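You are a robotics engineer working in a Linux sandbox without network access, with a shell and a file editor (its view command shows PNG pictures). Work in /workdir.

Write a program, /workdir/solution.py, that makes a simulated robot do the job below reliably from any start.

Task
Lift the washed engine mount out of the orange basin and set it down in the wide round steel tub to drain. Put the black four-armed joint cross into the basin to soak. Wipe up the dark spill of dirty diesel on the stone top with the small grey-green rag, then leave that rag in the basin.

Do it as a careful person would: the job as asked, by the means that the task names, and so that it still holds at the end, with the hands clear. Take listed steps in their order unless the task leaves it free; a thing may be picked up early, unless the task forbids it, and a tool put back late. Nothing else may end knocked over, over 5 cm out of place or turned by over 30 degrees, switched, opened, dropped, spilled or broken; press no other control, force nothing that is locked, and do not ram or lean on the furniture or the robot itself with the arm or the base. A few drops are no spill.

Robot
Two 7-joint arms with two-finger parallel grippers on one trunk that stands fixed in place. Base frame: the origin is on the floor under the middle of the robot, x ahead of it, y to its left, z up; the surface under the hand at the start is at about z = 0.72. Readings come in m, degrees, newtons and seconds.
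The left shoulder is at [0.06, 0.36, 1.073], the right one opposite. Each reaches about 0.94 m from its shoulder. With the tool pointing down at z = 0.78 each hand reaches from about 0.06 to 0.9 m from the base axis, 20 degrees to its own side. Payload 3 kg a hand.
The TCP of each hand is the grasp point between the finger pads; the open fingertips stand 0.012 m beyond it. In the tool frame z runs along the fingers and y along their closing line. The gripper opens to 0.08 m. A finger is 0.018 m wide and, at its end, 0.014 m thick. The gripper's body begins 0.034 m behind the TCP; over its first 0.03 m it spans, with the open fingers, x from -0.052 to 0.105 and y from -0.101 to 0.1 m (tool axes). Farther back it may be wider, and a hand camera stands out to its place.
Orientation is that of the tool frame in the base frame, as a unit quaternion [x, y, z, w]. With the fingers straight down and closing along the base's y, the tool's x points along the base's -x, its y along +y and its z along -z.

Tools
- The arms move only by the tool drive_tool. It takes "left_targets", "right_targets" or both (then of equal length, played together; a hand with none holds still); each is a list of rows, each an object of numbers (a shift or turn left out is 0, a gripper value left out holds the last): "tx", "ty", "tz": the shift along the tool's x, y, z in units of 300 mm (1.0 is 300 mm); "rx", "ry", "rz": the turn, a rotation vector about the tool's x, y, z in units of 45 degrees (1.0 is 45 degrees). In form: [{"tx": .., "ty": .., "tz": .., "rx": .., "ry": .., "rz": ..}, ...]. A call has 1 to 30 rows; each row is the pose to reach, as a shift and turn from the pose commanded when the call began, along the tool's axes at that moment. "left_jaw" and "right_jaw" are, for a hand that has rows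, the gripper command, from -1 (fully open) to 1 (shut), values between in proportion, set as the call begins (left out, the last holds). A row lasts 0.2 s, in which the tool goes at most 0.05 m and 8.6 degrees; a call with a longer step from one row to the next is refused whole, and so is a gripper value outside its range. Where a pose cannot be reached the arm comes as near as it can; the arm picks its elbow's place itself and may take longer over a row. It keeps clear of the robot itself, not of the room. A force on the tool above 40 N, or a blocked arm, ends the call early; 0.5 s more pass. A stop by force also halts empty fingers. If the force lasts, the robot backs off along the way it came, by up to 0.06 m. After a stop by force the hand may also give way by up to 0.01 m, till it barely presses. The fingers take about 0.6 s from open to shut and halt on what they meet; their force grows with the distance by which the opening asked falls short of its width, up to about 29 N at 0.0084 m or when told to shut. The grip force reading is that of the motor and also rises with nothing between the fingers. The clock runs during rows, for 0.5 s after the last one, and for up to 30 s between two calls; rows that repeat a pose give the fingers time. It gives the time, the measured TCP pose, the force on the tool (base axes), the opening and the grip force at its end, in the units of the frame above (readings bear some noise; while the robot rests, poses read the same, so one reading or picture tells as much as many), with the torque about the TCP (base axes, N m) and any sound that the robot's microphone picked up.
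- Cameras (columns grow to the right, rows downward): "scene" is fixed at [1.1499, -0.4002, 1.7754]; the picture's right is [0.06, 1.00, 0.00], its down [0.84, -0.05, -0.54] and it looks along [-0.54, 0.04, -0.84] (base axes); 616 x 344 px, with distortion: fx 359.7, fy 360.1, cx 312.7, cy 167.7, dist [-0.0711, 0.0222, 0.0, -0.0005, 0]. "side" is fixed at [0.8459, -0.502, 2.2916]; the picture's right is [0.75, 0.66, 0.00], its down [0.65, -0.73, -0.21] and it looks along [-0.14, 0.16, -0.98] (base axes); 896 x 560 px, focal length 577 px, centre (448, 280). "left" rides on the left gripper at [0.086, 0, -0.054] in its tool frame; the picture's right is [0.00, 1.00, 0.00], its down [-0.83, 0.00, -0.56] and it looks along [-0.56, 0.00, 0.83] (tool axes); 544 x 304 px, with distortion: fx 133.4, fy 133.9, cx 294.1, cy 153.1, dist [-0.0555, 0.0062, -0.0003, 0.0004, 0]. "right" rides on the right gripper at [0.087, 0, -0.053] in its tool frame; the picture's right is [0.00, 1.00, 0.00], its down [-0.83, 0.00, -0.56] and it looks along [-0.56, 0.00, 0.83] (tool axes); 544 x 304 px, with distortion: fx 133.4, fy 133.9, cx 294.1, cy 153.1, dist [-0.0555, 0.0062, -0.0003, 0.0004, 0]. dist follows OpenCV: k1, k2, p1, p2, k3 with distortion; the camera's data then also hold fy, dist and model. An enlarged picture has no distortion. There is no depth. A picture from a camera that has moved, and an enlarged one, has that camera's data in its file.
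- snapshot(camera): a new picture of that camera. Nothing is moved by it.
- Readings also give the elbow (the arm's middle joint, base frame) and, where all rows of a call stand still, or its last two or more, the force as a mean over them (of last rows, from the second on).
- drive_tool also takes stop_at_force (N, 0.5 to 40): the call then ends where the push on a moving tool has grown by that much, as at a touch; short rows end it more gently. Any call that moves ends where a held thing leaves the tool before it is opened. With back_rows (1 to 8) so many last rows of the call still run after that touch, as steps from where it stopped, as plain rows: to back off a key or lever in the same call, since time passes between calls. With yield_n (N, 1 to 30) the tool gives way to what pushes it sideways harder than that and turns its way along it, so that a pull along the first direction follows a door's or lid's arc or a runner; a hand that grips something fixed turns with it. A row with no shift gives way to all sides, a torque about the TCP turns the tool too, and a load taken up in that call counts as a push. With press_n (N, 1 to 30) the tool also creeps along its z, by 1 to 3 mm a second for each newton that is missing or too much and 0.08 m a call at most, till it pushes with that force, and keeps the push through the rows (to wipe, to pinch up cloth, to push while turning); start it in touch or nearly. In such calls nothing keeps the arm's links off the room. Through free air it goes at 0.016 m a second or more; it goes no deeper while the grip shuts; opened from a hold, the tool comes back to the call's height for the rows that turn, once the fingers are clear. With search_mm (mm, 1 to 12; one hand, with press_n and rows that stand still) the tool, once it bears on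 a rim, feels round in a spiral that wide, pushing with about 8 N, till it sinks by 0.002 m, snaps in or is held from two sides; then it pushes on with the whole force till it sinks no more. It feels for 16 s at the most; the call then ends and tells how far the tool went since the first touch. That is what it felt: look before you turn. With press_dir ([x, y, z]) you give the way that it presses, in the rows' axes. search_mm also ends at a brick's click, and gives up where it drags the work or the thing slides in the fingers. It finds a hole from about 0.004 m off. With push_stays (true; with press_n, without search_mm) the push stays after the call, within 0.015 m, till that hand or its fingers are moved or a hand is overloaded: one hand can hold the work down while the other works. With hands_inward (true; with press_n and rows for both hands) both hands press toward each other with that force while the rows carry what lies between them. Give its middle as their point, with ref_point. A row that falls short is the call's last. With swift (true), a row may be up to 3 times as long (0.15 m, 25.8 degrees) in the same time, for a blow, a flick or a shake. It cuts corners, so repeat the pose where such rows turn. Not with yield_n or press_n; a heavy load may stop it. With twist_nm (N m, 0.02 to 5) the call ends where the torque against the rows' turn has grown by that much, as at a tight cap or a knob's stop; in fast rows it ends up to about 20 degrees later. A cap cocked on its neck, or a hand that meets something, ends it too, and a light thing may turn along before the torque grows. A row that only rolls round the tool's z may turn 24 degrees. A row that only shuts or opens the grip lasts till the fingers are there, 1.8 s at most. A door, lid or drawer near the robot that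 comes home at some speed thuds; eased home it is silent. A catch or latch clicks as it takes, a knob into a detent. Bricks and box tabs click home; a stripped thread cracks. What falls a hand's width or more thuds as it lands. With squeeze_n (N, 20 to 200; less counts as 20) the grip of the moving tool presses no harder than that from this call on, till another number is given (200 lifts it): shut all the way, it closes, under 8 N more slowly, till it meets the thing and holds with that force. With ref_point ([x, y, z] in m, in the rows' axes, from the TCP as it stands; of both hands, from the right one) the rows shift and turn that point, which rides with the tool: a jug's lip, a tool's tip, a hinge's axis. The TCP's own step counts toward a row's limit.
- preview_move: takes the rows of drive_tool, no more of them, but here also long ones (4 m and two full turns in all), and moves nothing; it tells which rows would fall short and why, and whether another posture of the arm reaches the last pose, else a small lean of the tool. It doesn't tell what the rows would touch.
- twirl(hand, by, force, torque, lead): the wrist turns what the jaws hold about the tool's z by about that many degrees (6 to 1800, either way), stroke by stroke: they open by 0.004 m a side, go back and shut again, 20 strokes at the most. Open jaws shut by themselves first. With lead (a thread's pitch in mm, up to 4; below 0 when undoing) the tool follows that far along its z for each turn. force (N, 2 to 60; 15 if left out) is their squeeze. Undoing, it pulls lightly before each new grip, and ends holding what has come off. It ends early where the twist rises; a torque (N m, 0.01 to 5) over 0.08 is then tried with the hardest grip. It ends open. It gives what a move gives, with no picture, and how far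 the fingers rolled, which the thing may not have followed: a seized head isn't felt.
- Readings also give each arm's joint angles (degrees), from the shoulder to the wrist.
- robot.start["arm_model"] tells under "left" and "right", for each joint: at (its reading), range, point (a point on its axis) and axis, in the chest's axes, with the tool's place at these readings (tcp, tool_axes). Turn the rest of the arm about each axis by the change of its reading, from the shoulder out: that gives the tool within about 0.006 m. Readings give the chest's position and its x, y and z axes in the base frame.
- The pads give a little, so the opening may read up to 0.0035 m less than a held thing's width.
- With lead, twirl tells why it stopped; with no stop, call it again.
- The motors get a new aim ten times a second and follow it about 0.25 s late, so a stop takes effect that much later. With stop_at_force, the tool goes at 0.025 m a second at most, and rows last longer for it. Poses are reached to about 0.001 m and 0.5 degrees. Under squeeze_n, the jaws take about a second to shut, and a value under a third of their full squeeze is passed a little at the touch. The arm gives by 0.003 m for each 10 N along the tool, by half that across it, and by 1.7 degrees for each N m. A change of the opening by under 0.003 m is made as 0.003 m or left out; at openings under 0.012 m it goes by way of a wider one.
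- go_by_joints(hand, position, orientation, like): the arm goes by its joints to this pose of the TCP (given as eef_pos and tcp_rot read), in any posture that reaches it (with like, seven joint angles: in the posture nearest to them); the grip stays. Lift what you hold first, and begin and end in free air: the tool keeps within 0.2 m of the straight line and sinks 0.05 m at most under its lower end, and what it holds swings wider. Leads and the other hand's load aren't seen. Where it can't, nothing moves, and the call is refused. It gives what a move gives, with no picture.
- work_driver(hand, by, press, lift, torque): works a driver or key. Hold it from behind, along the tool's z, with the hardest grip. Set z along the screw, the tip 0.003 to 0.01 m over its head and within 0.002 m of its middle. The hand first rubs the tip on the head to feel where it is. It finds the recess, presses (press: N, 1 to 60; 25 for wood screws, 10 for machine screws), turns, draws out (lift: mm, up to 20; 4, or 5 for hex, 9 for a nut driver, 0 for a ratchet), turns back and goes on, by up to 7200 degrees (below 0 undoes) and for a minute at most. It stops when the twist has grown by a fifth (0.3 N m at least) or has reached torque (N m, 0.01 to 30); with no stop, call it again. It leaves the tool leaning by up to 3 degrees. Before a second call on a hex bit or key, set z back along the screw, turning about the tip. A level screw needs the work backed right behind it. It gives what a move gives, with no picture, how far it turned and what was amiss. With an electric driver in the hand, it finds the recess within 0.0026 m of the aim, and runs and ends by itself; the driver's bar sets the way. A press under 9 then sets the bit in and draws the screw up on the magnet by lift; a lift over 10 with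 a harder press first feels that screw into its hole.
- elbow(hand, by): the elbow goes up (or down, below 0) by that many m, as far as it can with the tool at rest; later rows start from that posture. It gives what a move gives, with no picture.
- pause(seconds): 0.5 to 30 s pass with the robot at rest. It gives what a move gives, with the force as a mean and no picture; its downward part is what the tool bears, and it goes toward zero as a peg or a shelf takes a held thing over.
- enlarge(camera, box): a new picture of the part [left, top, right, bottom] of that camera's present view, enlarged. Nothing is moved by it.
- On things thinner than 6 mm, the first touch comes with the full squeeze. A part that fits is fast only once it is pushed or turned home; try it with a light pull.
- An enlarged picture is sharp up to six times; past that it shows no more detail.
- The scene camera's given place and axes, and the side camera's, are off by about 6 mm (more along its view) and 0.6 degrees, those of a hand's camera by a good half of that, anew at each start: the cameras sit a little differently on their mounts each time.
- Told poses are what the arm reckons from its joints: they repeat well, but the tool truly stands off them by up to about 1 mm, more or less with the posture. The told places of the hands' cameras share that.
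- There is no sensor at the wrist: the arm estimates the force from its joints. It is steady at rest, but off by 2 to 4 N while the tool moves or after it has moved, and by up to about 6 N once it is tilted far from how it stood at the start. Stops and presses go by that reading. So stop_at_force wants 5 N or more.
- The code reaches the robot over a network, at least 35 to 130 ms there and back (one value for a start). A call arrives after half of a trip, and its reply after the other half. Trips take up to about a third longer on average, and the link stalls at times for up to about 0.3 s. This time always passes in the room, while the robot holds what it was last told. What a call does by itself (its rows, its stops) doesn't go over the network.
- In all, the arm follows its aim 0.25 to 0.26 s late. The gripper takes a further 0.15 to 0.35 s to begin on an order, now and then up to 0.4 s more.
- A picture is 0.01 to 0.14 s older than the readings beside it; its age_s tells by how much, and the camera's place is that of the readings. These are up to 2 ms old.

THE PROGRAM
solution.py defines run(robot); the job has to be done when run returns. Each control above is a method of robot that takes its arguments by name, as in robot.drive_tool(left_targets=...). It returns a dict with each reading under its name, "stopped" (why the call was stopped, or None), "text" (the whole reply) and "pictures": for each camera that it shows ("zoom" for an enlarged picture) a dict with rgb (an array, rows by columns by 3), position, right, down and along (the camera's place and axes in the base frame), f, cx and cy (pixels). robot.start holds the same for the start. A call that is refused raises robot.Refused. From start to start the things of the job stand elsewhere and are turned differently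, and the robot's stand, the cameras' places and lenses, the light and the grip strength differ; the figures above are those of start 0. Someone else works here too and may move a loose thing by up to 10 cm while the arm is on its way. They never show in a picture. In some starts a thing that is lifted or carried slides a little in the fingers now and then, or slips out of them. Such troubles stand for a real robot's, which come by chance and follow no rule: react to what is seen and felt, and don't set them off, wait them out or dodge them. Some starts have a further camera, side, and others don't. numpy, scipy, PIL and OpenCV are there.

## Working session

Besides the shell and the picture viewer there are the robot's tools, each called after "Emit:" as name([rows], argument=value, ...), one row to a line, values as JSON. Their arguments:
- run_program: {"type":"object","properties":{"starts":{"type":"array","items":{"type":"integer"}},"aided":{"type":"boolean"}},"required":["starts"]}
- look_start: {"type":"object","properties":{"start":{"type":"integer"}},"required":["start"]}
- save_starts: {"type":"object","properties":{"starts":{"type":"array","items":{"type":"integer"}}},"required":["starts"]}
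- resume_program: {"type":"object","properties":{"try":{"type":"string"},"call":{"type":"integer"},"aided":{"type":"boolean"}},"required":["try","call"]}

Start 0 reads:
time: 0.0
left_eef_pos: [0.4848, -0.002, 1.0761]
left_tcp_rot: [0.002, 1.0, 0.004, 0.0]
left_wrist_force: [0.0, 0.0, 0.0]
left_torque: [0.0, 0.0, 0.0]
left_opening: 0.08
left_finger_force: 0.1
left_joint angles: [33.0, 1.7, 7.6, 115.6, -0.5, 62.9, 40.6]
left_elbow: [0.1311, 0.301, 1.3863]
right_eef_pos: [0.4079, -0.534, 1.1737]
right_tcp_rot: [0.002, 1.0, 0.001, -0.001]
right_wrist_force: [0.0, 0.0, 0.0]
right_torque: [0.0, 0.0, 0.0]
right_opening: 0.08
right_finger_force: 0.0
right_joint angles: [-22.8, -30.9, -3.1, 133.8, -1.6, 77.1, -24.9]
right_elbow: [-0.0261, -0.3289, 1.3859]
chest position: [0.0001, 0.0001, 1.073]
chest axes: [[1.0, -0.0002, 0.0], [0.0002, 1.0, 0.0], [0.0, 0.0, 1.0]]
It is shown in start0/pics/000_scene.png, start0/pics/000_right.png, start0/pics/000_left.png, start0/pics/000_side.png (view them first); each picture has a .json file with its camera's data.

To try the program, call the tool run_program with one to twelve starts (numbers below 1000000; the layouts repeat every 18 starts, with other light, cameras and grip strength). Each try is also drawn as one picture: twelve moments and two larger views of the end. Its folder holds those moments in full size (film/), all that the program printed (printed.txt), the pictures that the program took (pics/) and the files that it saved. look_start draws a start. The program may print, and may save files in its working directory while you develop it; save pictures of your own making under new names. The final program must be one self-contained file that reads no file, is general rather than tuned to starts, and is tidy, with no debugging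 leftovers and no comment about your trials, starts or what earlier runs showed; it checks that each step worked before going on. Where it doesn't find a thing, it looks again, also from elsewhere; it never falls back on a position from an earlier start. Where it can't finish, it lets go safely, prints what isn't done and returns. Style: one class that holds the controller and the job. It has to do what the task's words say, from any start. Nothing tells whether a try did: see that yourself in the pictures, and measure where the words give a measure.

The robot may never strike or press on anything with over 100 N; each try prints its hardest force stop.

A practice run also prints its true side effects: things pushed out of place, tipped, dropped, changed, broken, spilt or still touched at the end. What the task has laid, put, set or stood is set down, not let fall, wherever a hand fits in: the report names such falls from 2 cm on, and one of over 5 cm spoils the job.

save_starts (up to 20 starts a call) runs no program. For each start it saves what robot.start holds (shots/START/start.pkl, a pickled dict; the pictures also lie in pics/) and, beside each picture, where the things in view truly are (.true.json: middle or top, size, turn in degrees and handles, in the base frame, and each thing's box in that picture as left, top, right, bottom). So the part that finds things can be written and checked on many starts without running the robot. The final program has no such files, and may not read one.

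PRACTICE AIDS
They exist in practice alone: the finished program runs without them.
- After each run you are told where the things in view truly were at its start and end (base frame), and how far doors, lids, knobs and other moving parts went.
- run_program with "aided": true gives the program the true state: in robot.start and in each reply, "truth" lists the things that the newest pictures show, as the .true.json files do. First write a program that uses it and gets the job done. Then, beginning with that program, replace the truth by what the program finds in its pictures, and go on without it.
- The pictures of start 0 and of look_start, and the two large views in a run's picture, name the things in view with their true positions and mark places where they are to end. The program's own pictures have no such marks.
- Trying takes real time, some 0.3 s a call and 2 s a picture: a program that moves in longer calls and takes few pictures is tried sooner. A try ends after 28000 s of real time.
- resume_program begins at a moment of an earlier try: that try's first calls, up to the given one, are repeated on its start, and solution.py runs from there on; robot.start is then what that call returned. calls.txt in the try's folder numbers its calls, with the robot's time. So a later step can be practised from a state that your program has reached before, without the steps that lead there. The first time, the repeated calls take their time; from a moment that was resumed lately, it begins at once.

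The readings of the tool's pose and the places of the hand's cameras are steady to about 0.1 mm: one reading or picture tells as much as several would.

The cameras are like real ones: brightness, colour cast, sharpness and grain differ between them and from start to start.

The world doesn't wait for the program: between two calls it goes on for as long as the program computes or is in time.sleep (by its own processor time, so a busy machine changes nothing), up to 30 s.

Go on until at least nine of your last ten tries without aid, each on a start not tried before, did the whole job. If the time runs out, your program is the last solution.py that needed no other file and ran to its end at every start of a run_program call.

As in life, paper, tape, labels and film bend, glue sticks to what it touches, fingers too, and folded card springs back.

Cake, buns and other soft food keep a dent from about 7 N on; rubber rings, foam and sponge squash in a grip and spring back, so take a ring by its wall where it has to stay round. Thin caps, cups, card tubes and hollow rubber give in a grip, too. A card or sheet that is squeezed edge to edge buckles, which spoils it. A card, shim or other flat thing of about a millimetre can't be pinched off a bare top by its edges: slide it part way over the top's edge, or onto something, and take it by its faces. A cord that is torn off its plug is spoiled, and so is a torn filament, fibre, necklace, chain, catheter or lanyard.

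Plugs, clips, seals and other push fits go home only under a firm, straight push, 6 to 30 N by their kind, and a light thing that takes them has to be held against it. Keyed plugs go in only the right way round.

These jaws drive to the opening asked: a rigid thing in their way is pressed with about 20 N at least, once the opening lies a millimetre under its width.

```bash
cd /workdir; ls -laR . | head -50; cat start0/pics/*.json; nproc; free -g; python3 -c "import cv2, scipy, numpy, sys; print(cv2.__version__, scipy.__version__, numpy.__version__, sys.version)"; pip list 2>/dev/null
```

```text
.:
total 16
drwxr-xr-x  4 agent agent 4096 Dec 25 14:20 .
drwxr-xr-x 22 root  root  4096 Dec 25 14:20 ..
drwxr-xr-x  2 agent agent 4096 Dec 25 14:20 pics
drwxr-xr-x  3 agent agent 4096 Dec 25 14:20 start0

./pics:
total 8
drwxr-xr-x 2 agent agent 4096 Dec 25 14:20 .
drwxr-xr-x 4 agent agent 4096 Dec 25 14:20 ..

./start0:
total 12
drwxr-xr-x 3 agent agent 4096 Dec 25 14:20 .
drwxr-xr-x 4 agent agent 4096 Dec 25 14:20 ..
drwxr-xr-x 2 agent agent 4096 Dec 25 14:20 pics

./start0/pics:
total 1836
drwxr-xr-x 2 agent agent   4096 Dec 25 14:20 .
drwxr-xr-x 3 agent agent   4096 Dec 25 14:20 ..
-rw-r--r-- 1 agent agent    273 Jan  1  1970 000_left.json
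-rw-r--r-- 1 agent agent 271940 Jan  1  1970 000_left.png
-rw-r--r-- 1 agent agent    274 Jan  1  1970 000_right.json
-rw-r--r-- 1 agent agent 262372 Jan  1  1970 000_right.png
-rw-r--r-- 1 agent agent    273 Jan  1  1970 000_scene.json
-rw-r--r-- 1 agent agent 378175 Jan  1  1970 000_scene.png
-rw-r--r-- 1 agent agent    196 Jan  1  1970 000_side.json
-rw-r--r-- 1 agent agent 932604 Jan  1  1970 000_side.png
{"position": [0.3979, -0.0023, 1.1301], "right": [0.004, 1.0, 0.0047], "down": [0.8272, -0.006, 0.5619], "along": [0.5619, 0.0017, -0.8272], "f": 133.4, "cx": 294.1, "cy": 153.1, "fy": 133.9, "dist": [-0.0555, 0.0062, -0.0003, 0.0004, 0], "model": "radial", "age_s": 0.018}{"position": [0.3216, -0.5334, 1.2283], "right": [0.003, 1.0, 0.0001], "down": [0.8272, -0.0025, 0.5619], "along": [0.5619, -0.0016, -0.8272], "f": 133.4, "cx": 294.1, "cy": 153.1, "fy": 133.9, "dist": [-0.0555, 0.0062, -0.0003, 0.0004, 0], "model": "radial", "age_s": 0.02}{"position": [1.1499, -0.4002, 1.7754], "right": [0.0649, 0.9979, 0.0], "down": [0.8379, -0.0545, -0.543], "along": [-0.5419, 0.0352, -0.8397], "f": 359.7, "cx": 312.7, "cy": 167.7, "fy": 360.1, "dist": [-0.0711, 0.0222, 0.0, -0.0005, 0], "model": "radial", "age_s": 0.022}{"position": [0.8459, -0.502, 2.2916], "right": [0.7502, 0.6612, 0.0], "down": [0.6459, -0.7328, -0.2143], "along": [-0.1417, 0.1607, -0.9768], "f": 577.2, "cx": 448.0, "cy": 280.0, "age_s": 0.04}2
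               total        used        free      shared  buff/cache   available
Mem:               3           0           3           0           0           3
Swap:              0           0           0
4.12.0 1.16.1 2.3.5 3.13.15 (main, Aug  5 2026, 12:25:43) [GCC 15.3.0]
```

View /workdir/start0/pics/000_scene.png

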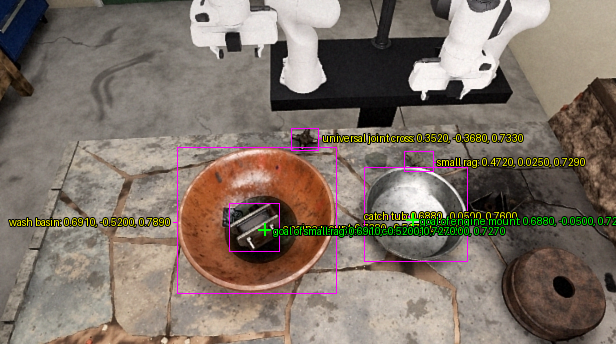

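View /workdir/start0/pics/000_side.png

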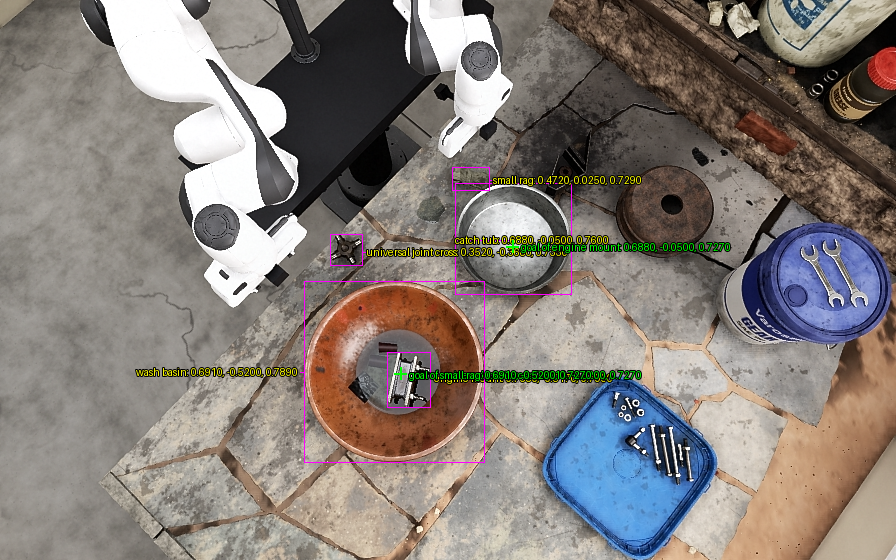

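View /workdir/start0/pics/000_left.png

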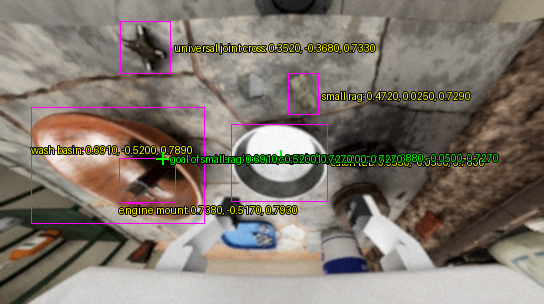

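View /workdir/start0/pics/000_right.png

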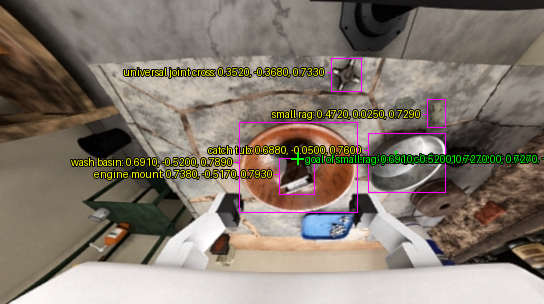

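Emit:
save_starts(starts=[0,1,2,3,4,5,6,7,8,9,10,11,12,13,14,15,16,17])

```text
shots/0: start.pkl, pics/000_scene.true.json, pics/000_right.true.json, pics/000_left.true.json, pics/000_side.true.json
shots/1: start.pkl, pics/000_scene.true.json, pics/000_right.true.json, pics/000_left.true.json, pics/000_side.true.json
shots/2: start.pkl, pics/000_scene.true.json, pics/000_right.true.json, pics/000_left.true.json, pics/000_side.true.json
shots/3: start.pkl, pics/000_scene.true.json, pics/000_right.true.json, pics/000_left.true.json, pics/000_side.true.json
shots/4: start.pkl, pics/000_scene.true.json, pics/000_right.true.json, pics/000_left.true.json, pics/000_side.true.json
shots/5: start.pkl, pics/000_scene.true.json, pics/000_right.true.json, pics/000_left.true.json, pics/000_side.true.json
shots/6: start.pkl, pics/000_scene.true.json, pics/000_right.true.json, pics/000_left.true.json, pics/000_side.true.json
shots/7: start.pkl, pics/000_scene.true.json, pics/000_right.true.json, pics/000_left.true.json, pics/000_side.true.json
shots/8: start.pkl, pics/000_scene.true.json, pics/000_right.true.json, pics/000_left.true.json, pics/000_side.true.json
shots/9: start.pkl, pics/000_scene.true.json, pics/000_right.true.json, pics/000_left.true.json, pics/000_side.true.json
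shots/10: start.pkl, pics/000_scene.true.json, pics/000_right.true.json, pics/000_left.true.json, pics/000_side.true.json
shots/11: start.pkl, pics/000_scene.true.json, pics/000_right.true.json, pics/000_left.true.json, pics/000_side.true.json
shots/12: start.pkl, pics/000_scene.true.json, pics/000_right.true.json, pics/000_left.true.json, pics/000_side.true.json
shots/13: start.pkl, pics/000_scene.true.json, pics/000_right.true.json, pics/000_left.true.json, pics/000_side.true.json
shots/14: start.pkl, pics/000_scene.true.json, pics/000_right.true.json, pics/000_left.true.json, pics/000_side.true.json
shots/15: start.pkl, pics/000_scene.true.json, pics/000_right.true.json, pics/000_left.true.json, pics/000_side.true.json
shots/16: start.pkl, pics/000_scene.true.json, pics/000_right.true.json, pics/000_left.true.json, pics/000_side.true.json
shots/17: start.pkl, pics/000_scene.true.json, pics/000_right.true.json, pics/000_left.true.json, pics/000_side.true.json
```

```bash
cd /workdir; ls -R shots/0 shots/1; cat shots/0/pics/000_side.true.json; echo; python3 -c "
import pickle, numpy as np
s=pickle.load(open('shots/0/start.pkl','rb'))
for k,v in s.items():
    if k=='pictures':
        for c,p in v.items(): print(c,{a:(b.shape if hasattr(b,'shape') and a=='rgb' else b) for a,b in p.items()})
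    else: print(k,repr(v))
"
```

```text
shots/0:
pics
start.pkl

shots/0/pics:
000_left.json
000_left.png
000_left.true.json
000_right.json
000_right.png
000_right.true.json
000_scene.json
000_scene.png
000_scene.true.json
000_side.json
000_side.png
000_side.true.json

shots/1:
pics
start.pkl

shots/1/pics:
000_left.json
000_left.png
000_left.true.json
000_right.json
000_right.png
000_right.true.json
000_scene.json
000_scene.png
000_scene.true.json
000_side.json
000_side.png
000_side.true.json
{"time_s": 0.0, "things": [{"name": "engine mount", "centre": [0.738, -0.517, 0.793], "size": [0.128, 0.138, 0.084], "yaw": 120.0, "tilt": 90, "foot_top_z": [0.724, 0.862], "box": [387, 352, 430, 407]}, {"name": "catch tub", "centre": [0.688, -0.05, 0.76], "size": [0.312, 0.312, 0.081], "yaw": 4.0, "tilt": 0, "foot_top_z": [0.72, 0.801], "box": [455, 183, 571, 294]}, {"name": "universal joint cross", "centre": [0.352, -0.368, 0.733], "size": [0.094, 0.094, 0.026], "yaw": 163.0, "tilt": 0, "foot_top_z": [0.72, 0.746], "box": [330, 234, 362, 265]}, {"name": "wash basin", "centre": [0.691, -0.52, 0.789], "size": [0.445, 0.445, 0.138], "yaw": -90.0, "tilt": 0, "foot_top_z": [0.72, 0.858], "box": [304, 281, 484, 462]}, {"name": "small rag", "centre": [0.472, 0.025, 0.729], "corners": [[0.527, 0.028, 0.721], [0.504, 0.071, 0.723], [0.418, 0.023, 0.724], [0.44, -0.016, 0.723]], "top_z": 0.741, "own_corners": [[0.439, -0.015, 0.72], [0.441, -0.015, 0.72], [0.44, -0.016, 0.723], [0.44, -0.012, 0.728]], "lies_open": 0.23, "box": [452, 167, 489, 190]}]}
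stopped None
text 'time: 0.0\nleft_eef_pos: [0.4848, -0.002, 1.0761]\nleft_tcp_rot: [0.002, 1.0, 0.004, 0.0]\nleft_wrist_force: [0.0, 0.0, 0.0]\nleft_torque: [0.0, 0.0, 0.0]\nleft_opening: 0.08\nleft_finger_force: 0.1\nleft_joint angles: [33.0, 1.7, 7.6, 115.6, -0.5, 62.9, 40.6]\nleft_elbow: [0.1311, 0.301, 1.3863]\nright_eef_pos: [0.4079, -0.534, 1.1737]\nright_tcp_rot: [0.002, 1.0, 0.001, -0.001]\nright_wrist_force: [0.0, 0.0, 0.0]\nright_torque: [0.0, 0.0, 0.0]\nright_opening: 0.08\nright_finger_force: 0.0\nright_joint angles: [-22.8, -30.9, -3.1, 133.8, -1.6, 77.1, -24.9]\nright_elbow: [-0.0261, -0.3289, 1.3859]\nchest position: [0.0001, 0.0001, 1.073]\nchest axes: [[1.0, -0.0002, 0.0], [0.0002, 1.0, 0.0], [0.0, 0.0, 1.0]]'
time 0.0
left_eef_pos [0.4848, -0.002, 1.0761]
left_tcp_rot [0.002, 1.0, 0.004, 0.0]
left_wrist_force [0.0, 0.0, 0.0]
left_torque [0.0, 0.0, 0.0]
left_opening 0.08
left_finger_force 0.1
left_joint angles [33.0, 1.7, 7.6, 115.6, -0.5, 62.9, 40.6]
left_elbow [0.1311, 0.301, 1.3863]
right_eef_pos [0.4079, -0.534, 1.1737]
right_tcp_rot [0.002, 1.0, 0.001, -0.001]
right_wrist_force [0.0, 0.0, 0.0]
right_torque [0.0, 0.0, 0.0]
right_opening 0.08
right_finger_force 0.0
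right_joint angles [-22.8, -30.9, -3.1, 133.8, -1.6, 77.1, -24.9]
right_elbow [-0.0261, -0.3289, 1.3859]
chest position [0.0001, 0.0001, 1.073]
chest axes [[1.0, -0.0002, 0.0], [0.0002, 1.0, 0.0], [0.0, 0.0, 1.0]]
scene {'position': array([ 1.1499, -0.4002,  1.7754]), 'right': array([0.0649, 0.9979, 0.    ]), 'down': array([ 0.8379, -0.0545, -0.543 ]), 'along': array([-0.5419,  0.0352, -0.8397]), 'f': 359.7, 'cx': 312.7, 'cy': 167.7, 'fy': 360.1, 'dist': array([-0.0711,  0.0222,  0.    , -0.0005,  0.    ]), 'model': 'radial', 'age_s': 0.022, 'rgb': (344, 616, 3)}
right {'position': array([ 0.3216, -0.5334,  1.2283]), 'right': array([3.e-03, 1.e+00, 1.e-04]), 'down': array([ 0.8272, -0.0025,  0.5619]), 'along': array([ 0.5619, -0.0016, -0.8272]), 'f': 133.4, 'cx': 294.1, 'cy': 153.1, 'fy': 133.9, 'dist': array([-0.0555,  0.0062, -0.0003,  0.0004,  0.    ]), 'model': 'radial', 'age_s': 0.02, 'rgb': (304, 544, 3)}
left {'position': array([ 0.3979, -0.0023,  1.1301]), 'right': array([0.004 , 1.    , 0.0047]), 'down': array([ 0.8272, -0.006 ,  0.5619]), 'along': array([ 0.5619,  0.0017, -0.8272]), 'f': 133.4, 'cx': 294.1, 'cy': 153.1, 'fy': 133.9, 'dist': array([-0.0555,  0.0062, -0.0003,  0.0004,  0.    ]), 'model': 'radial', 'age_s': 0.018, 'rgb': (304, 544, 3)}
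side {'position': array([ 0.8459, -0.502 ,  2.2916]), 'right': array([0.7502, 0.6612, 0.    ]), 'down': array([ 0.6459, -0.7328, -0.2143]), 'along': array([-0.1417,  0.1607, -0.9768]), 'f': 577.2, 'cx': 448.0, 'cy': 280.0, 'age_s': 0.04, 'rgb': (560, 896, 3)}
arm_model {'left': {'at': [32.99, 1.72, 7.59, 115.64, -0.52, 62.93, 40.61], 'range': [[-164.0, 164.0], [-99.0, 99.0], [-164.0, 164.0], [6.0, 174.0], [-164.0, 164.0], [-33.0, 179.0], [-209.0, 119.0]], 'point': [[0.06, 0.36, 0.0], [0.06, 0.36, 0.0], [0.0679, 0.3549, 0.3159], [0.1306, 0.3012, 0.3134], [0.4182, 0.0544, 0.2103], [0.4182, 0.0544, 0.2103], [0.4847, -0.0025, 0.1029]], 'axis': [[0.0, 0.0, -1.0], [0.5445, 0.8388, 0.0], [-0.0251, 0.0163, -0.9996], [0.6504, 0.7596, -0.004], [-0.6736, 0.5791, 0.4592], [0.6536, 0.7568, 0.0042], [0.0008, -0.0062, 1.0]], 'slides': [False, False, False, False, False, False, False], 'tcp': [0.4846, -0.0018, 0.0029], 'tool_axes': [[-1.0, 0.0034, 0.0008], [0.0035, 1.0, 0.0062], [-0.0008, 0.0062, -1.0]]}, 'right': {'at': [-22.79, -30.89, -3.06, 133.82, -1.56, 77.11, -24.9], 'range': [[-164.0, 164.0], [-99.0, 99.0], [-164.0, 164.0], [6.0, 174.0], [-164.0, 164.0], [-33.0, 179.0], [-209.0, 119.0]], 'point': [[0.06, -0.36, 0.0], [0.06, -0.36, 0.0], [-0.0896, -0.2972, 0.2712], [-0.0261, -0.3286, 0.3135], [0.3287, -0.497, 0.3077], [0.3287, -0.497, 0.3077], [0.4083, -0.5341, 0.2006]], 'axis': [[0.0, 0.0, 1.0], [0.3874, 0.9219, 0.0], [-0.4733, 0.1989, 0.8582], [0.429, 0.9029, 0.0274], [0.8828, -0.4127, -0.2244], [0.4236, 0.9058, 0.0008], [-0.0009, 0.0013, -1.0]], 'slides': [False, False, False, False, False, False, False], 'tcp': [0.4082, -0.534, 0.1006], 'tool_axes': [[-1.0, 0.0028, 0.0009], [0.0028, 1.0, 0.0013], [-0.0009, 0.0013, -1.0]]}}
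```

```bash
cd /workdir; cat > truth.py <<'E'
import json,glob,pickle
def truth(s):
    T={}
    for f in sorted(glob.glob(f'shots/{s}/pics/*.true.json')):
        for t in json.load(open(f))['things']: T.setdefault(t['name'],t)
    return T
def start(s): return pickle.load(open(f'shots/{s}/start.pkl','rb'))
if __name__=='__main__':
  for s in range(18):
    T=truth(s); S=start(s)
    print(s,list(S['pictures']),S['left_eef_pos'],S['right_eef_pos'],S['chest position'], S['pictures']['scene']['position'])
    for n,t in T.items(): print('   ',{k:v for k,v in t.items() if k not in('box','own_corners')})
E
python3 truth.py
```

```text
0 ['scene', 'right', 'left', 'side'] [0.4848, -0.002, 1.0761] [0.4079, -0.534, 1.1737] [0.0001, 0.0001, 1.073] [ 1.1499 -0.4002  1.7754]
    {'name': 'engine mount', 'centre': [0.738, -0.517, 0.793], 'size': [0.128, 0.138, 0.084], 'yaw': 120.0, 'tilt': 90, 'foot_top_z': [0.724, 0.862]}
    {'name': 'catch tub', 'centre': [0.688, -0.05, 0.76], 'size': [0.312, 0.312, 0.081], 'yaw': 4.0, 'tilt': 0, 'foot_top_z': [0.72, 0.801]}
    {'name': 'universal joint cross', 'centre': [0.352, -0.368, 0.733], 'size': [0.094, 0.094, 0.026], 'yaw': 163.0, 'tilt': 0, 'foot_top_z': [0.72, 0.746]}
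    {'name': 'wash basin', 'centre': [0.691, -0.52, 0.789], 'size': [0.445, 0.445, 0.138], 'yaw': -90.0, 'tilt': 0, 'foot_top_z': [0.72, 0.858]}
    {'name': 'small rag', 'centre': [0.472, 0.025, 0.729], 'corners': [[0.527, 0.028, 0.721], [0.504, 0.071, 0.723], [0.418, 0.023, 0.724], [0.44, -0.016, 0.723]], 'top_z': 0.741, 'lies_open': 0.23}
1 ['scene', 'right', 'left', 'side'] [0.5283, -0.0142, 1.1293] [0.3567, -0.422, 1.1749] [-0.0, 0.0, 1.073] [ 1.4762 -0.912   1.8271]
    {'name': 'engine mount', 'centre': [0.617, -0.685, 0.793], 'size': [0.128, 0.138, 0.084], 'yaw': 120.0, 'tilt': 90, 'foot_top_z': [0.724, 0.862]}
    {'name': 'catch tub', 'centre': [0.716, -0.238, 0.76], 'size': [0.312, 0.312, 0.081], 'yaw': 82.0, 'tilt': 0, 'foot_top_z': [0.72, 0.801]}
    {'name': 'universal joint cross', 'centre': [0.428, -0.315, 0.733], 'size': [0.094, 0.094, 0.026], 'yaw': 40.0, 'tilt': 0, 'foot_top_z': [0.72, 0.746]}
    {'name': 'wash basin', 'centre': [0.57, -0.688, 0.789], 'size': [0.445, 0.445, 0.138], 'yaw': -90.0, 'tilt': 0, 'foot_top_z': [0.72, 0.858]}
    {'name': 'small rag', 'centre': [0.422, -0.025, 0.729], 'corners': [[0.477, -0.021, 0.721], [0.454, 0.021, 0.723], [0.368, -0.027, 0.724], [0.39, -0.066, 0.723]], 'top_z': 0.741, 'lies_open': 0.23}
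    {'name': 'mount bracket', 'centre': [0.55, 0.079, 0.745], 'size': [0.219, 0.093, 0.05], 'yaw': -90.0, 'tilt': 0, 'foot_top_z': [0.72, 0.77]}
2 ['scene', 'right', 'left', 'side'] [0.484, -0.0304, 1.1104] [0.1928, -0.7585, 1.0865] [-0.0, -0.0, 1.073] [ 1.0535 -0.728   1.7456]
    {'name': 'engine mount', 'centre': [0.667, -0.631, 0.793], 'size': [0.128, 0.138, 0.084], 'yaw': 120.0, 'tilt': 90, 'foot_top_z': [0.724, 0.862]}
    {'name': 'catch tub', 'centre': [0.675, -0.213, 0.76], 'size': [0.312, 0.312, 0.081], 'yaw': -2.0, 'tilt': 0, 'foot_top_z': [0.72, 0.801]}
    {'name': 'universal joint cross', 'centre': [0.451, -0.314, 0.733], 'size': [0.094, 0.094, 0.026], 'yaw': 0.0, 'tilt': 0, 'foot_top_z': [0.72, 0.746]}
    {'name': 'wash basin', 'centre': [0.62, -0.634, 0.789], 'size': [0.445, 0.445, 0.138], 'yaw': -90.0, 'tilt': 0, 'foot_top_z': [0.72, 0.858]}
    {'name': 'small rag', 'centre': [0.472, 0.025, 0.729], 'corners': [[0.527, 0.029, 0.721], [0.504, 0.071, 0.723], [0.418, 0.023, 0.724], [0.44, -0.016, 0.723]], 'top_z': 0.741, 'lies_open': 0.23}
    {'name': 'mount bracket', 'centre': [0.6, 0.132, 0.745], 'size': [0.219, 0.093, 0.05], 'yaw': -90.0, 'tilt': 0, 'foot_top_z': [0.72, 0.77]}
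3 ['scene', 'right', 'left', 'side'] [0.557, -0.1104, 1.1108] [0.3816, -0.4392, 1.0883] [0.0, -0.0, 1.073] [1.5757 0.1084 1.6005]
    {'name': 'engine mount', 'centre': [0.617, -0.657, 0.793], 'size': [0.128, 0.138, 0.084], 'yaw': 120.0, 'tilt': 90, 'foot_top_z': [0.724, 0.862]}
    {'name': 'catch tub', 'centre': [0.7, -0.27, 0.76], 'size': [0.312, 0.312, 0.081], 'yaw': -90.0, 'tilt': 0, 'foot_top_z': [0.72, 0.801]}
    {'name': 'universal joint cross', 'centre': [0.388, -0.344, 0.733], 'size': [0.094, 0.094, 0.026], 'yaw': 155.0, 'tilt': 0, 'foot_top_z': [0.72, 0.746]}
    {'name': 'wash basin', 'centre': [0.57, -0.66, 0.789], 'size': [0.445, 0.445, 0.138], 'yaw': -90.0, 'tilt': 0, 'foot_top_z': [0.72, 0.858]}
    {'name': 'small rag', 'centre': [0.422, 0.025, 0.729], 'corners': [[0.477, 0.029, 0.721], [0.454, 0.071, 0.723], [0.368, 0.023, 0.724], [0.39, -0.016, 0.723]], 'top_z': 0.741, 'lies_open': 0.23}
    {'name': 'stud nut', 'centre': [0.61, -0.62, 0.832], 'size': [0.02, 0.017, 0.008], 'yaw': 120.0, 'tilt': 90, 'foot_top_z': [0.823, 0.84]}
    {'name': 'emery paper', 'centre': [0.507, -0.632, 0.734], 'corners': [[0.538, -0.629, 0.724], [0.512, -0.603, 0.724], [0.475, -0.636, 0.73], [0.501, -0.662, 0.724]], 'top_z': 0.741, 'lies_open': 0.85}
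    {'name': 'mount bracket', 'centre': [0.55, 0.106, 0.745], 'size': [0.219, 0.093, 0.05], 'yaw': -90.0, 'tilt': 0, 'foot_top_z': [0.72, 0.77]}
4 ['scene', 'right', 'left', 'side'] [0.3347, -0.0286, 1.1784] [0.3715, -0.4057, 1.1618] [-0.0001, -0.0, 1.073] [ 1.0809 -0.9008  1.7205]
    {'name': 'engine mount', 'centre': [0.717, -0.687, 0.793], 'size': [0.128, 0.138, 0.084], 'yaw': 120.0, 'tilt': 90, 'foot_top_z': [0.724, 0.862]}
    {'name': 'catch tub', 'centre': [0.732, -0.209, 0.76], 'size': [0.312, 0.312, 0.081], 'yaw': -177.0, 'tilt': 0, 'foot_top_z': [0.72, 0.801]}
    {'name': 'universal joint cross', 'centre': [0.396, -0.384, 0.733], 'size': [0.094, 0.094, 0.026], 'yaw': 104.0, 'tilt': 0, 'foot_top_z': [0.72, 0.746]}
    {'name': 'wash basin', 'centre': [0.67, -0.69, 0.789], 'size': [0.445, 0.445, 0.138], 'yaw': -90.0, 'tilt': 0, 'foot_top_z': [0.72, 0.858]}
    {'name': 'small rag', 'centre': [0.522, 0.025, 0.729], 'corners': [[0.577, 0.029, 0.721], [0.554, 0.071, 0.723], [0.468, 0.023, 0.724], [0.49, -0.016, 0.723]], 'top_z': 0.741, 'lies_open': 0.23}
5 ['scene', 'right', 'left', 'side'] [0.5662, 0.0287, 1.1369] [0.3758, -0.3666, 1.0769] [-0.0001, 0.0, 1.0729] [ 1.1414 -0.0118  1.6197]
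    {'name': 'engine mount', 'centre': [0.617, -0.46, 0.793], 'size': [0.128, 0.138, 0.084], 'yaw': 120.0, 'tilt': 90, 'foot_top_z': [0.724, 0.862]}
    {'name': 'catch tub', 'centre': [0.704, -0.02, 0.76], 'size': [0.312, 0.312, 0.081], 'yaw': 90.0, 'tilt': 0, 'foot_top_z': [0.72, 0.801]}
    {'name': 'universal joint cross', 'centre': [0.34, -0.273, 0.733], 'size': [0.094, 0.094, 0.026], 'yaw': -90.0, 'tilt': 0, 'foot_top_z': [0.72, 0.746]}
    {'name': 'wash basin', 'centre': [0.57, -0.463, 0.789], 'size': [0.445, 0.445, 0.138], 'yaw': -90.0, 'tilt': 0, 'foot_top_z': [0.72, 0.858]}
    {'name': 'small rag', 'centre': [0.422, 0.025, 0.729], 'corners': [[0.477, 0.029, 0.721], [0.454, 0.071, 0.723], [0.368, 0.023, 0.724], [0.39, -0.016, 0.723]], 'top_z': 0.741, 'lies_open': 0.23}
    {'name': 'stud nut', 'centre': [0.61, -0.423, 0.832], 'size': [0.02, 0.017, 0.008], 'yaw': 120.0, 'tilt': 90, 'foot_top_z': [0.823, 0.84]}
    {'name': 'emery paper', 'centre': [0.508, -0.436, 0.734], 'corners': [[0.538, -0.432, 0.724], [0.512, -0.406, 0.724], [0.475, -0.439, 0.73], [0.501, -0.465, 0.724]], 'top_z': 0.741, 'lies_open': 0.83}
    {'name': 'wash rag', 'centre': [0.529, -0.554, 0.733], 'corners': [[0.561, -0.584, 0.741], [0.559, -0.524, 0.724], [0.497, -0.523, 0.729], [0.5, -0.582, 0.75]], 'top_z': 0.75, 'lies_open': 0.96}
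6 ['scene', 'right', 'left', 'side'] [0.4843, -0.0233, 1.082] [0.3685, -0.3949, 1.1615] [-0.0, -0.0001, 1.0729] [ 0.768  -0.9744  1.7866]
    {'name': 'engine mount', 'centre': [0.756, -0.617, 0.793], 'size': [0.128, 0.138, 0.084], 'yaw': 120.0, 'tilt': 90, 'foot_top_z': [0.724, 0.862]}
    {'name': 'catch tub', 'centre': [0.674, -0.148, 0.76], 'size': [0.312, 0.312, 0.081], 'yaw': 90.0, 'tilt': 0, 'foot_top_z': [0.72, 0.801]}
    {'name': 'universal joint cross', 'centre': [0.39, -0.54, 0.733], 'size': [0.094, 0.094, 0.026], 'yaw': 111.0, 'tilt': 0, 'foot_top_z': [0.72, 0.746]}
    {'name': 'wash basin', 'centre': [0.709, -0.62, 0.789], 'size': [0.445, 0.445, 0.138], 'yaw': -90.0, 'tilt': 0, 'foot_top_z': [0.72, 0.858]}
    {'name': 'small rag', 'centre': [0.422, -0.075, 0.729], 'corners': [[0.477, -0.072, 0.721], [0.454, -0.029, 0.723], [0.368, -0.077, 0.724], [0.39, -0.116, 0.723]], 'top_z': 0.741, 'lies_open': 0.23}
    {'name': 'mount bracket', 'centre': [0.689, 0.147, 0.745], 'size': [0.219, 0.093, 0.05], 'yaw': -90.0, 'tilt': 0, 'foot_top_z': [0.72, 0.77]}
7 ['scene', 'right', 'left', 'side'] [0.5929, -0.0265, 1.1293] [0.4188, -0.3845, 1.1214] [-0.0001, -0.0, 1.073] [ 1.1415 -0.6417  1.6531]
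    {'name': 'engine mount', 'centre': [0.717, -0.467, 0.793], 'size': [0.128, 0.138, 0.084], 'yaw': 120.0, 'tilt': 90, 'foot_top_z': [0.724, 0.862]}
    {'name': 'catch tub', 'centre': [0.8, -0.08, 0.76], 'size': [0.312, 0.312, 0.081], 'yaw': -90.0, 'tilt': 0, 'foot_top_z': [0.72, 0.801]}
    {'name': 'universal joint cross', 'centre': [0.301, -0.194, 0.733], 'size': [0.094, 0.094, 0.026], 'yaw': -30.0, 'tilt': 0, 'foot_top_z': [0.72, 0.746]}
    {'name': 'wash basin', 'centre': [0.67, -0.47, 0.789], 'size': [0.445, 0.445, 0.138], 'yaw': -90.0, 'tilt': 0, 'foot_top_z': [0.72, 0.858]}
    {'name': 'small rag', 'centre': [0.422, 0.075, 0.729], 'corners': [[0.477, 0.079, 0.721], [0.454, 0.121, 0.723], [0.368, 0.073, 0.724], [0.39, 0.034, 0.723]], 'top_z': 0.741, 'lies_open': 0.23}
    {'name': 'emery paper', 'centre': [0.607, -0.442, 0.734], 'corners': [[0.638, -0.439, 0.724], [0.612, -0.413, 0.724], [0.575, -0.446, 0.73], [0.601, -0.472, 0.724]], 'top_z': 0.741, 'lies_open': 0.82}
8 ['scene', 'right', 'left', 'side'] [0.4846, -0.023, 1.1507] [0.2503, -0.7339, 1.0866] [-0.0001, -0.0, 1.0732] [ 1.5328 -0.0025  1.8398]
    {'name': 'engine mount', 'centre': [0.753, -0.467, 0.793], 'size': [0.128, 0.138, 0.084], 'yaw': 120.0, 'tilt': 90, 'foot_top_z': [0.724, 0.862]}
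    {'name': 'catch tub', 'centre': [0.731, -0.036, 0.76], 'size': [0.312, 0.312, 0.081], 'yaw': 170.0, 'tilt': 0, 'foot_top_z': [0.72, 0.801]}
    {'name': 'universal joint cross', 'centre': [0.354, -0.286, 0.733], 'size': [0.094, 0.094, 0.026], 'yaw': 138.0, 'tilt': 0, 'foot_top_z': [0.72, 0.746]}
    {'name': 'wash basin', 'centre': [0.706, -0.47, 0.789], 'size': [0.445, 0.445, 0.138], 'yaw': -90.0, 'tilt': 0, 'foot_top_z': [0.72, 0.858]}
    {'name': 'small rag', 'centre': [0.472, 0.075, 0.729], 'corners': [[0.527, 0.079, 0.721], [0.504, 0.121, 0.723], [0.418, 0.073, 0.724], [0.44, 0.034, 0.723]], 'top_z': 0.741, 'lies_open': 0.23}
9 ['scene', 'right', 'left', 'side'] [0.4852, -0.0086, 1.0891] [0.436, -0.492, 1.1346] [-0.0, -0.0, 1.0729] [ 0.832  -0.9669  1.7853]
    {'name': 'engine mount', 'centre': [0.797, -0.617, 0.793], 'size': [0.128, 0.138, 0.084], 'yaw': 120.0, 'tilt': 90, 'foot_top_z': [0.724, 0.862]}
    {'name': 'catch tub', 'centre': [0.799, -0.189, 0.76], 'size': [0.312, 0.312, 0.081], 'yaw': 98.0, 'tilt': 0, 'foot_top_z': [0.72, 0.801]}
    {'name': 'universal joint cross', 'centre': [0.426, -0.53, 0.733], 'size': [0.094, 0.094, 0.026], 'yaw': -139.0, 'tilt': 0, 'foot_top_z': [0.72, 0.746]}
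    {'name': 'wash basin', 'centre': [0.75, -0.62, 0.789], 'size': [0.445, 0.445, 0.138], 'yaw': -90.0, 'tilt': 0, 'foot_top_z': [0.72, 0.858]}
    {'name': 'small rag', 'centre': [0.522, -0.075, 0.729], 'corners': [[0.577, -0.071, 0.721], [0.554, -0.029, 0.723], [0.468, -0.077, 0.724], [0.49, -0.116, 0.723]], 'top_z': 0.741, 'lies_open': 0.23}
10 ['scene', 'right', 'left', 'side'] [0.3347, -0.0286, 1.1463] [0.4019, -0.5639, 1.0748] [0.0, 0.0, 1.0729] [ 0.917  -0.8423  1.7629]
    {'name': 'engine mount', 'centre': [0.617, -0.656, 0.793], 'size': [0.128, 0.138, 0.084], 'yaw': 120.0, 'tilt': 90, 'foot_top_z': [0.724, 0.862]}
    {'name': 'catch tub', 'centre': [0.656, -0.25, 0.76], 'size': [0.312, 0.312, 0.081], 'yaw': -85.0, 'tilt': 0, 'foot_top_z': [0.72, 0.801]}
    {'name': 'universal joint cross', 'centre': [0.34, -0.469, 0.733], 'size': [0.094, 0.094, 0.026], 'yaw': -90.0, 'tilt': 0, 'foot_top_z': [0.72, 0.746]}
    {'name': 'wash basin', 'centre': [0.57, -0.659, 0.789], 'size': [0.445, 0.445, 0.138], 'yaw': -90.0, 'tilt': 0, 'foot_top_z': [0.72, 0.858]}
    {'name': 'small rag', 'centre': [0.422, 0.025, 0.729], 'corners': [[0.477, 0.028, 0.721], [0.454, 0.071, 0.723], [0.368, 0.023, 0.724], [0.39, -0.016, 0.723]], 'top_z': 0.741, 'lies_open': 0.23}
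    {'name': 'stud nut', 'centre': [0.61, -0.619, 0.832], 'size': [0.02, 0.017, 0.008], 'yaw': 120.0, 'tilt': 90, 'foot_top_z': [0.823, 0.84]}
    {'name': 'emery paper', 'centre': [0.507, -0.632, 0.734], 'corners': [[0.538, -0.628, 0.724], [0.512, -0.602, 0.724], [0.475, -0.636, 0.73], [0.501, -0.661, 0.724]], 'top_z': 0.741, 'lies_open': 0.85}
    {'name': 'wash rag', 'centre': [0.529, -0.75, 0.733], 'corners': [[0.561, -0.78, 0.74], [0.559, -0.721, 0.724], [0.497, -0.719, 0.729], [0.5, -0.778, 0.75]], 'top_z': 0.75, 'lies_open': 0.96}
11 ['scene', 'right', 'left', 'side'] [0.5544, -0.0032, 1.1096] [0.3995, -0.4008, 1.1748] [-0.0001, 0.0001, 1.0729] [ 1.014  -0.867   1.5884]
    {'name': 'engine mount', 'centre': [0.617, -0.549, 0.793], 'size': [0.128, 0.138, 0.084], 'yaw': 120.0, 'tilt': 90, 'foot_top_z': [0.724, 0.862]}
    {'name': 'catch tub', 'centre': [0.7, -0.162, 0.76], 'size': [0.312, 0.312, 0.081], 'yaw': -90.0, 'tilt': 0, 'foot_top_z': [0.72, 0.801]}
    {'name': 'universal joint cross', 'centre': [0.364, -0.239, 0.733], 'size': [0.094, 0.094, 0.026], 'yaw': -77.0, 'tilt': 0, 'foot_top_z': [0.72, 0.746]}
    {'name': 'wash basin', 'centre': [0.57, -0.552, 0.789], 'size': [0.445, 0.445, 0.138], 'yaw': -90.0, 'tilt': 0, 'foot_top_z': [0.72, 0.858]}
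    {'name': 'small rag', 'centre': [0.422, 0.025, 0.729], 'corners': [[0.477, 0.028, 0.721], [0.454, 0.071, 0.723], [0.368, 0.023, 0.724], [0.39, -0.016, 0.723]], 'top_z': 0.741, 'lies_open': 0.23}
    {'name': 'stud nut', 'centre': [0.61, -0.512, 0.832], 'size': [0.02, 0.017, 0.008], 'yaw': 120.0, 'tilt': 90, 'foot_top_z': [0.823, 0.84]}
    {'name': 'mount bracket', 'centre': [0.55, 0.215, 0.745], 'size': [0.219, 0.093, 0.05], 'yaw': -90.0, 'tilt': 0, 'foot_top_z': [0.72, 0.77]}
12 ['scene', 'right', 'left', 'side'] [0.4846, -0.0212, 1.1159] [0.3421, -0.455, 1.1137] [0.0001, -0.0001, 1.0731] [ 1.6665 -0.1317  1.595 ]
    {'name': 'engine mount', 'centre': [0.617, -0.598, 0.793], 'size': [0.128, 0.138, 0.084], 'yaw': 120.0, 'tilt': 90, 'foot_top_z': [0.724, 0.862]}
    {'name': 'catch tub', 'centre': [0.702, -0.128, 0.76], 'size': [0.312, 0.312, 0.081], 'yaw': 90.0, 'tilt': 0, 'foot_top_z': [0.72, 0.801]}
    {'name': 'universal joint cross', 'centre': [0.455, -0.287, 0.733], 'size': [0.094, 0.094, 0.026], 'yaw': -118.0, 'tilt': 0, 'foot_top_z': [0.72, 0.746]}
    {'name': 'wash basin', 'centre': [0.57, -0.601, 0.789], 'size': [0.445, 0.445, 0.138], 'yaw': -90.0, 'tilt': 0, 'foot_top_z': [0.72, 0.858]}
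    {'name': 'small rag', 'centre': [0.422, 0.075, 0.729], 'corners': [[0.477, 0.079, 0.721], [0.454, 0.121, 0.723], [0.368, 0.073, 0.724], [0.39, 0.034, 0.723]], 'top_z': 0.741, 'lies_open': 0.23}
    {'name': 'stud nut', 'centre': [0.61, -0.561, 0.832], 'size': [0.02, 0.017, 0.008], 'yaw': 120.0, 'tilt': 90, 'foot_top_z': [0.823, 0.84]}
    {'name': 'mount bracket', 'centre': [0.55, 0.166, 0.745], 'size': [0.219, 0.093, 0.05], 'yaw': -90.0, 'tilt': 0, 'foot_top_z': [0.72, 0.77]}
    {'name': 'emery paper', 'centre': [0.507, -0.574, 0.734], 'corners': [[0.538, -0.57, 0.724], [0.512, -0.544, 0.724], [0.475, -0.577, 0.73], [0.5, -0.603, 0.724]], 'top_z': 0.741, 'lies_open': 0.83}
13 ['scene', 'right', 'left', 'side'] [0.4073, -0.0549, 1.0893] [0.3995, -0.474, 1.082] [0.0001, -0.0, 1.073] [ 0.914  -0.9087  1.7082]
    {'name': 'engine mount', 'centre': [0.667, -0.607, 0.793], 'size': [0.128, 0.138, 0.084], 'yaw': 120.0, 'tilt': 90, 'foot_top_z': [0.724, 0.862]}
    {'name': 'catch tub', 'centre': [0.75, -0.22, 0.76], 'size': [0.312, 0.312, 0.081], 'yaw': -90.0, 'tilt': 0, 'foot_top_z': [0.72, 0.801]}
    {'name': 'universal joint cross', 'centre': [0.485, -0.267, 0.733], 'size': [0.094, 0.094, 0.026], 'yaw': -22.0, 'tilt': 0, 'foot_top_z': [0.72, 0.746]}
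    {'name': 'wash basin', 'centre': [0.62, -0.61, 0.789], 'size': [0.445, 0.445, 0.138], 'yaw': -90.0, 'tilt': 0, 'foot_top_z': [0.72, 0.858]}
    {'name': 'small rag', 'centre': [0.472, 0.025, 0.729], 'corners': [[0.527, 0.029, 0.721], [0.504, 0.071, 0.723], [0.418, 0.023, 0.724], [0.44, -0.016, 0.723]], 'top_z': 0.741, 'lies_open': 0.23}
    {'name': 'stud nut', 'centre': [0.66, -0.57, 0.832], 'size': [0.02, 0.017, 0.008], 'yaw': 120.0, 'tilt': 90, 'foot_top_z': [0.823, 0.84]}
    {'name': 'emery paper', 'centre': [0.557, -0.583, 0.734], 'corners': [[0.588, -0.579, 0.724], [0.562, -0.553, 0.724], [0.525, -0.586, 0.73], [0.551, -0.612, 0.724]], 'top_z': 0.741, 'lies_open': 0.83}
14 ['scene', 'right', 'left', 'side'] [0.5663, -0.0029, 1.082] [0.3345, -0.4875, 1.132] [-0.0, -0.0, 1.073] [ 0.9495 -0.7305  1.695 ]
    {'name': 'engine mount', 'centre': [0.617, -0.519, 0.793], 'size': [0.128, 0.138, 0.084], 'yaw': 120.0, 'tilt': 90, 'foot_top_z': [0.724, 0.862]}
    {'name': 'catch tub', 'centre': [0.7, -0.132, 0.76], 'size': [0.312, 0.312, 0.081], 'yaw': -90.0, 'tilt': 0, 'foot_top_z': [0.72, 0.801]}
    {'name': 'universal joint cross', 'centre': [0.34, -0.332, 0.733], 'size': [0.094, 0.094, 0.026], 'yaw': -90.0, 'tilt': 0, 'foot_top_z': [0.72, 0.746]}
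    {'name': 'wash basin', 'centre': [0.57, -0.522, 0.789], 'size': [0.445, 0.445, 0.138], 'yaw': -90.0, 'tilt': 0, 'foot_top_z': [0.72, 0.858]}
    {'name': 'small rag', 'centre': [0.422, -0.025, 0.729], 'corners': [[0.477, -0.021, 0.721], [0.454, 0.021, 0.723], [0.368, -0.027, 0.724], [0.39, -0.066, 0.723]], 'top_z': 0.741, 'lies_open': 0.23}
    {'name': 'stud nut', 'centre': [0.61, -0.482, 0.832], 'size': [0.02, 0.017, 0.008], 'yaw': 120.0, 'tilt': 90, 'foot_top_z': [0.823, 0.84]}
    {'name': 'mount bracket', 'centre': [0.55, 0.245, 0.745], 'size': [0.219, 0.093, 0.05], 'yaw': -90.0, 'tilt': 0, 'foot_top_z': [0.72, 0.77]}
    {'name': 'emery paper', 'centre': [0.507, -0.495, 0.734], 'corners': [[0.538, -0.491, 0.724], [0.512, -0.465, 0.724], [0.475, -0.498, 0.73], [0.501, -0.524, 0.724]], 'top_z': 0.741, 'lies_open': 0.82}
15 ['scene', 'right', 'left', 'side'] [0.4089, -0.0367, 1.099] [0.235, -0.7415, 1.1133] [-0.0, 0.0, 1.0732] [ 0.7804 -0.8844  1.7314]
    {'name': 'engine mount', 'centre': [0.748, -0.467, 0.793], 'size': [0.128, 0.138, 0.084], 'yaw': 120.0, 'tilt': 90, 'foot_top_z': [0.724, 0.862]}
    {'name': 'catch tub', 'centre': [0.831, -0.08, 0.76], 'size': [0.312, 0.312, 0.081], 'yaw': -90.0, 'tilt': 0, 'foot_top_z': [0.72, 0.801]}
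    {'name': 'universal joint cross', 'centre': [0.328, -0.387, 0.733], 'size': [0.094, 0.094, 0.026], 'yaw': 111.0, 'tilt': 0, 'foot_top_z': [0.72, 0.746]}
    {'name': 'wash basin', 'centre': [0.701, -0.47, 0.789], 'size': [0.445, 0.445, 0.138], 'yaw': -90.0, 'tilt': 0, 'foot_top_z': [0.72, 0.858]}
    {'name': 'small rag', 'centre': [0.422, 0.075, 0.729], 'corners': [[0.477, 0.079, 0.721], [0.454, 0.121, 0.723], [0.368, 0.073, 0.724], [0.39, 0.034, 0.723]], 'top_z': 0.741, 'lies_open': 0.23}
16 ['scene', 'right', 'left', 'side'] [0.4079, -0.0428, 1.0914] [0.4641, -0.4806, 1.1723] [0.0, -0.0001, 1.0731] [ 0.9321 -0.904   1.7156]
    {'name': 'engine mount', 'centre': [0.742, -0.567, 0.793], 'size': [0.128, 0.138, 0.084], 'yaw': 120.0, 'tilt': 90, 'foot_top_z': [0.724, 0.862]}
    {'name': 'catch tub', 'centre': [0.825, -0.18, 0.76], 'size': [0.312, 0.312, 0.081], 'yaw': -90.0, 'tilt': 0, 'foot_top_z': [0.72, 0.801]}
    {'name': 'universal joint cross', 'centre': [0.358, -0.508, 0.733], 'size': [0.094, 0.094, 0.026], 'yaw': -34.0, 'tilt': 0, 'foot_top_z': [0.72, 0.746]}
    {'name': 'wash basin', 'centre': [0.695, -0.57, 0.789], 'size': [0.445, 0.445, 0.138], 'yaw': -90.0, 'tilt': 0, 'foot_top_z': [0.72, 0.858]}
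    {'name': 'small rag', 'centre': [0.422, -0.025, 0.729], 'corners': [[0.477, -0.021, 0.721], [0.454, 0.021, 0.723], [0.368, -0.027, 0.724], [0.39, -0.066, 0.723]], 'top_z': 0.741, 'lies_open': 0.23}
    {'name': 'stud nut', 'centre': [0.735, -0.53, 0.832], 'size': [0.02, 0.017, 0.008], 'yaw': 120.0, 'tilt': 90, 'foot_top_z': [0.823, 0.84]}
17 ['scene', 'right', 'left', 'side'] [0.4061, -0.0612, 1.0809] [0.3987, -0.5502, 1.1443] [0.0001, 0.0, 1.073] [0.7307 0.1695 1.6779]
    {'name': 'engine mount', 'centre': [0.617, -0.645, 0.793], 'size': [0.128, 0.138, 0.084], 'yaw': 120.0, 'tilt': 90, 'foot_top_z': [0.724, 0.862]}
    {'name': 'catch tub', 'centre': [0.708, -0.181, 0.76], 'size': [0.312, 0.312, 0.081], 'yaw': -5.0, 'tilt': 0, 'foot_top_z': [0.72, 0.801]}
    {'name': 'universal joint cross', 'centre': [0.341, -0.334, 0.733], 'size': [0.094, 0.094, 0.026], 'yaw': 166.0, 'tilt': 0, 'foot_top_z': [0.72, 0.746]}
    {'name': 'wash basin', 'centre': [0.57, -0.648, 0.789], 'size': [0.445, 0.445, 0.138], 'yaw': -90.0, 'tilt': 0, 'foot_top_z': [0.72, 0.858]}
    {'name': 'small rag', 'centre': [0.422, -0.025, 0.729], 'corners': [[0.477, -0.021, 0.721], [0.454, 0.021, 0.723], [0.368, -0.027, 0.724], [0.39, -0.066, 0.723]], 'top_z': 0.741, 'lies_open': 0.23}
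    {'name': 'stud nut', 'centre': [0.61, -0.608, 0.832], 'size': [0.02, 0.017, 0.008], 'yaw': 120.0, 'tilt': 90, 'foot_top_z': [0.823, 0.84]}
    {'name': 'mount bracket', 'centre': [0.55, 0.119, 0.745], 'size': [0.219, 0.093, 0.05], 'yaw': -90.0, 'tilt': 0, 'foot_top_z': [0.72, 0.77]}
    {'name': 'emery paper', 'centre': [0.507, -0.621, 0.734], 'corners': [[0.538, -0.617, 0.724], [0.513, -0.591, 0.724], [0.475, -0.624, 0.73], [0.5, -0.65, 0.724]], 'top_z': 0.741, 'lies_open': 0.85}
```

```bash
cd /workdir; mkdir -p v; python3 -c "
import cv2,numpy as np
from truth import *
for k in range(2):
    ims=[start(s)['pictures']['scene']['rgb'][:,:,::-1].copy() for s in range(9*k,9*k+9)]
    print([i.shape for i in ims])
    ims=[cv2.resize(i,(616,344)) for i in ims]
    cv2.imwrite(f'v/scene{k}.png',np.vstack([np.hstack(ims[3*i:3*i+3]) for i in range(3)]))
"
```

```text
[(344, 616, 3), (344, 616, 3), (344, 616, 3), (344, 616, 3), (344, 616, 3), (344, 616, 3), (344, 616, 3), (344, 616, 3), (344, 616, 3)]
[(344, 616, 3), (344, 616, 3), (344, 616, 3), (344, 616, 3), (344, 616, 3), (344, 616, 3), (344, 616, 3), (344, 616, 3), (344, 616, 3)]
```

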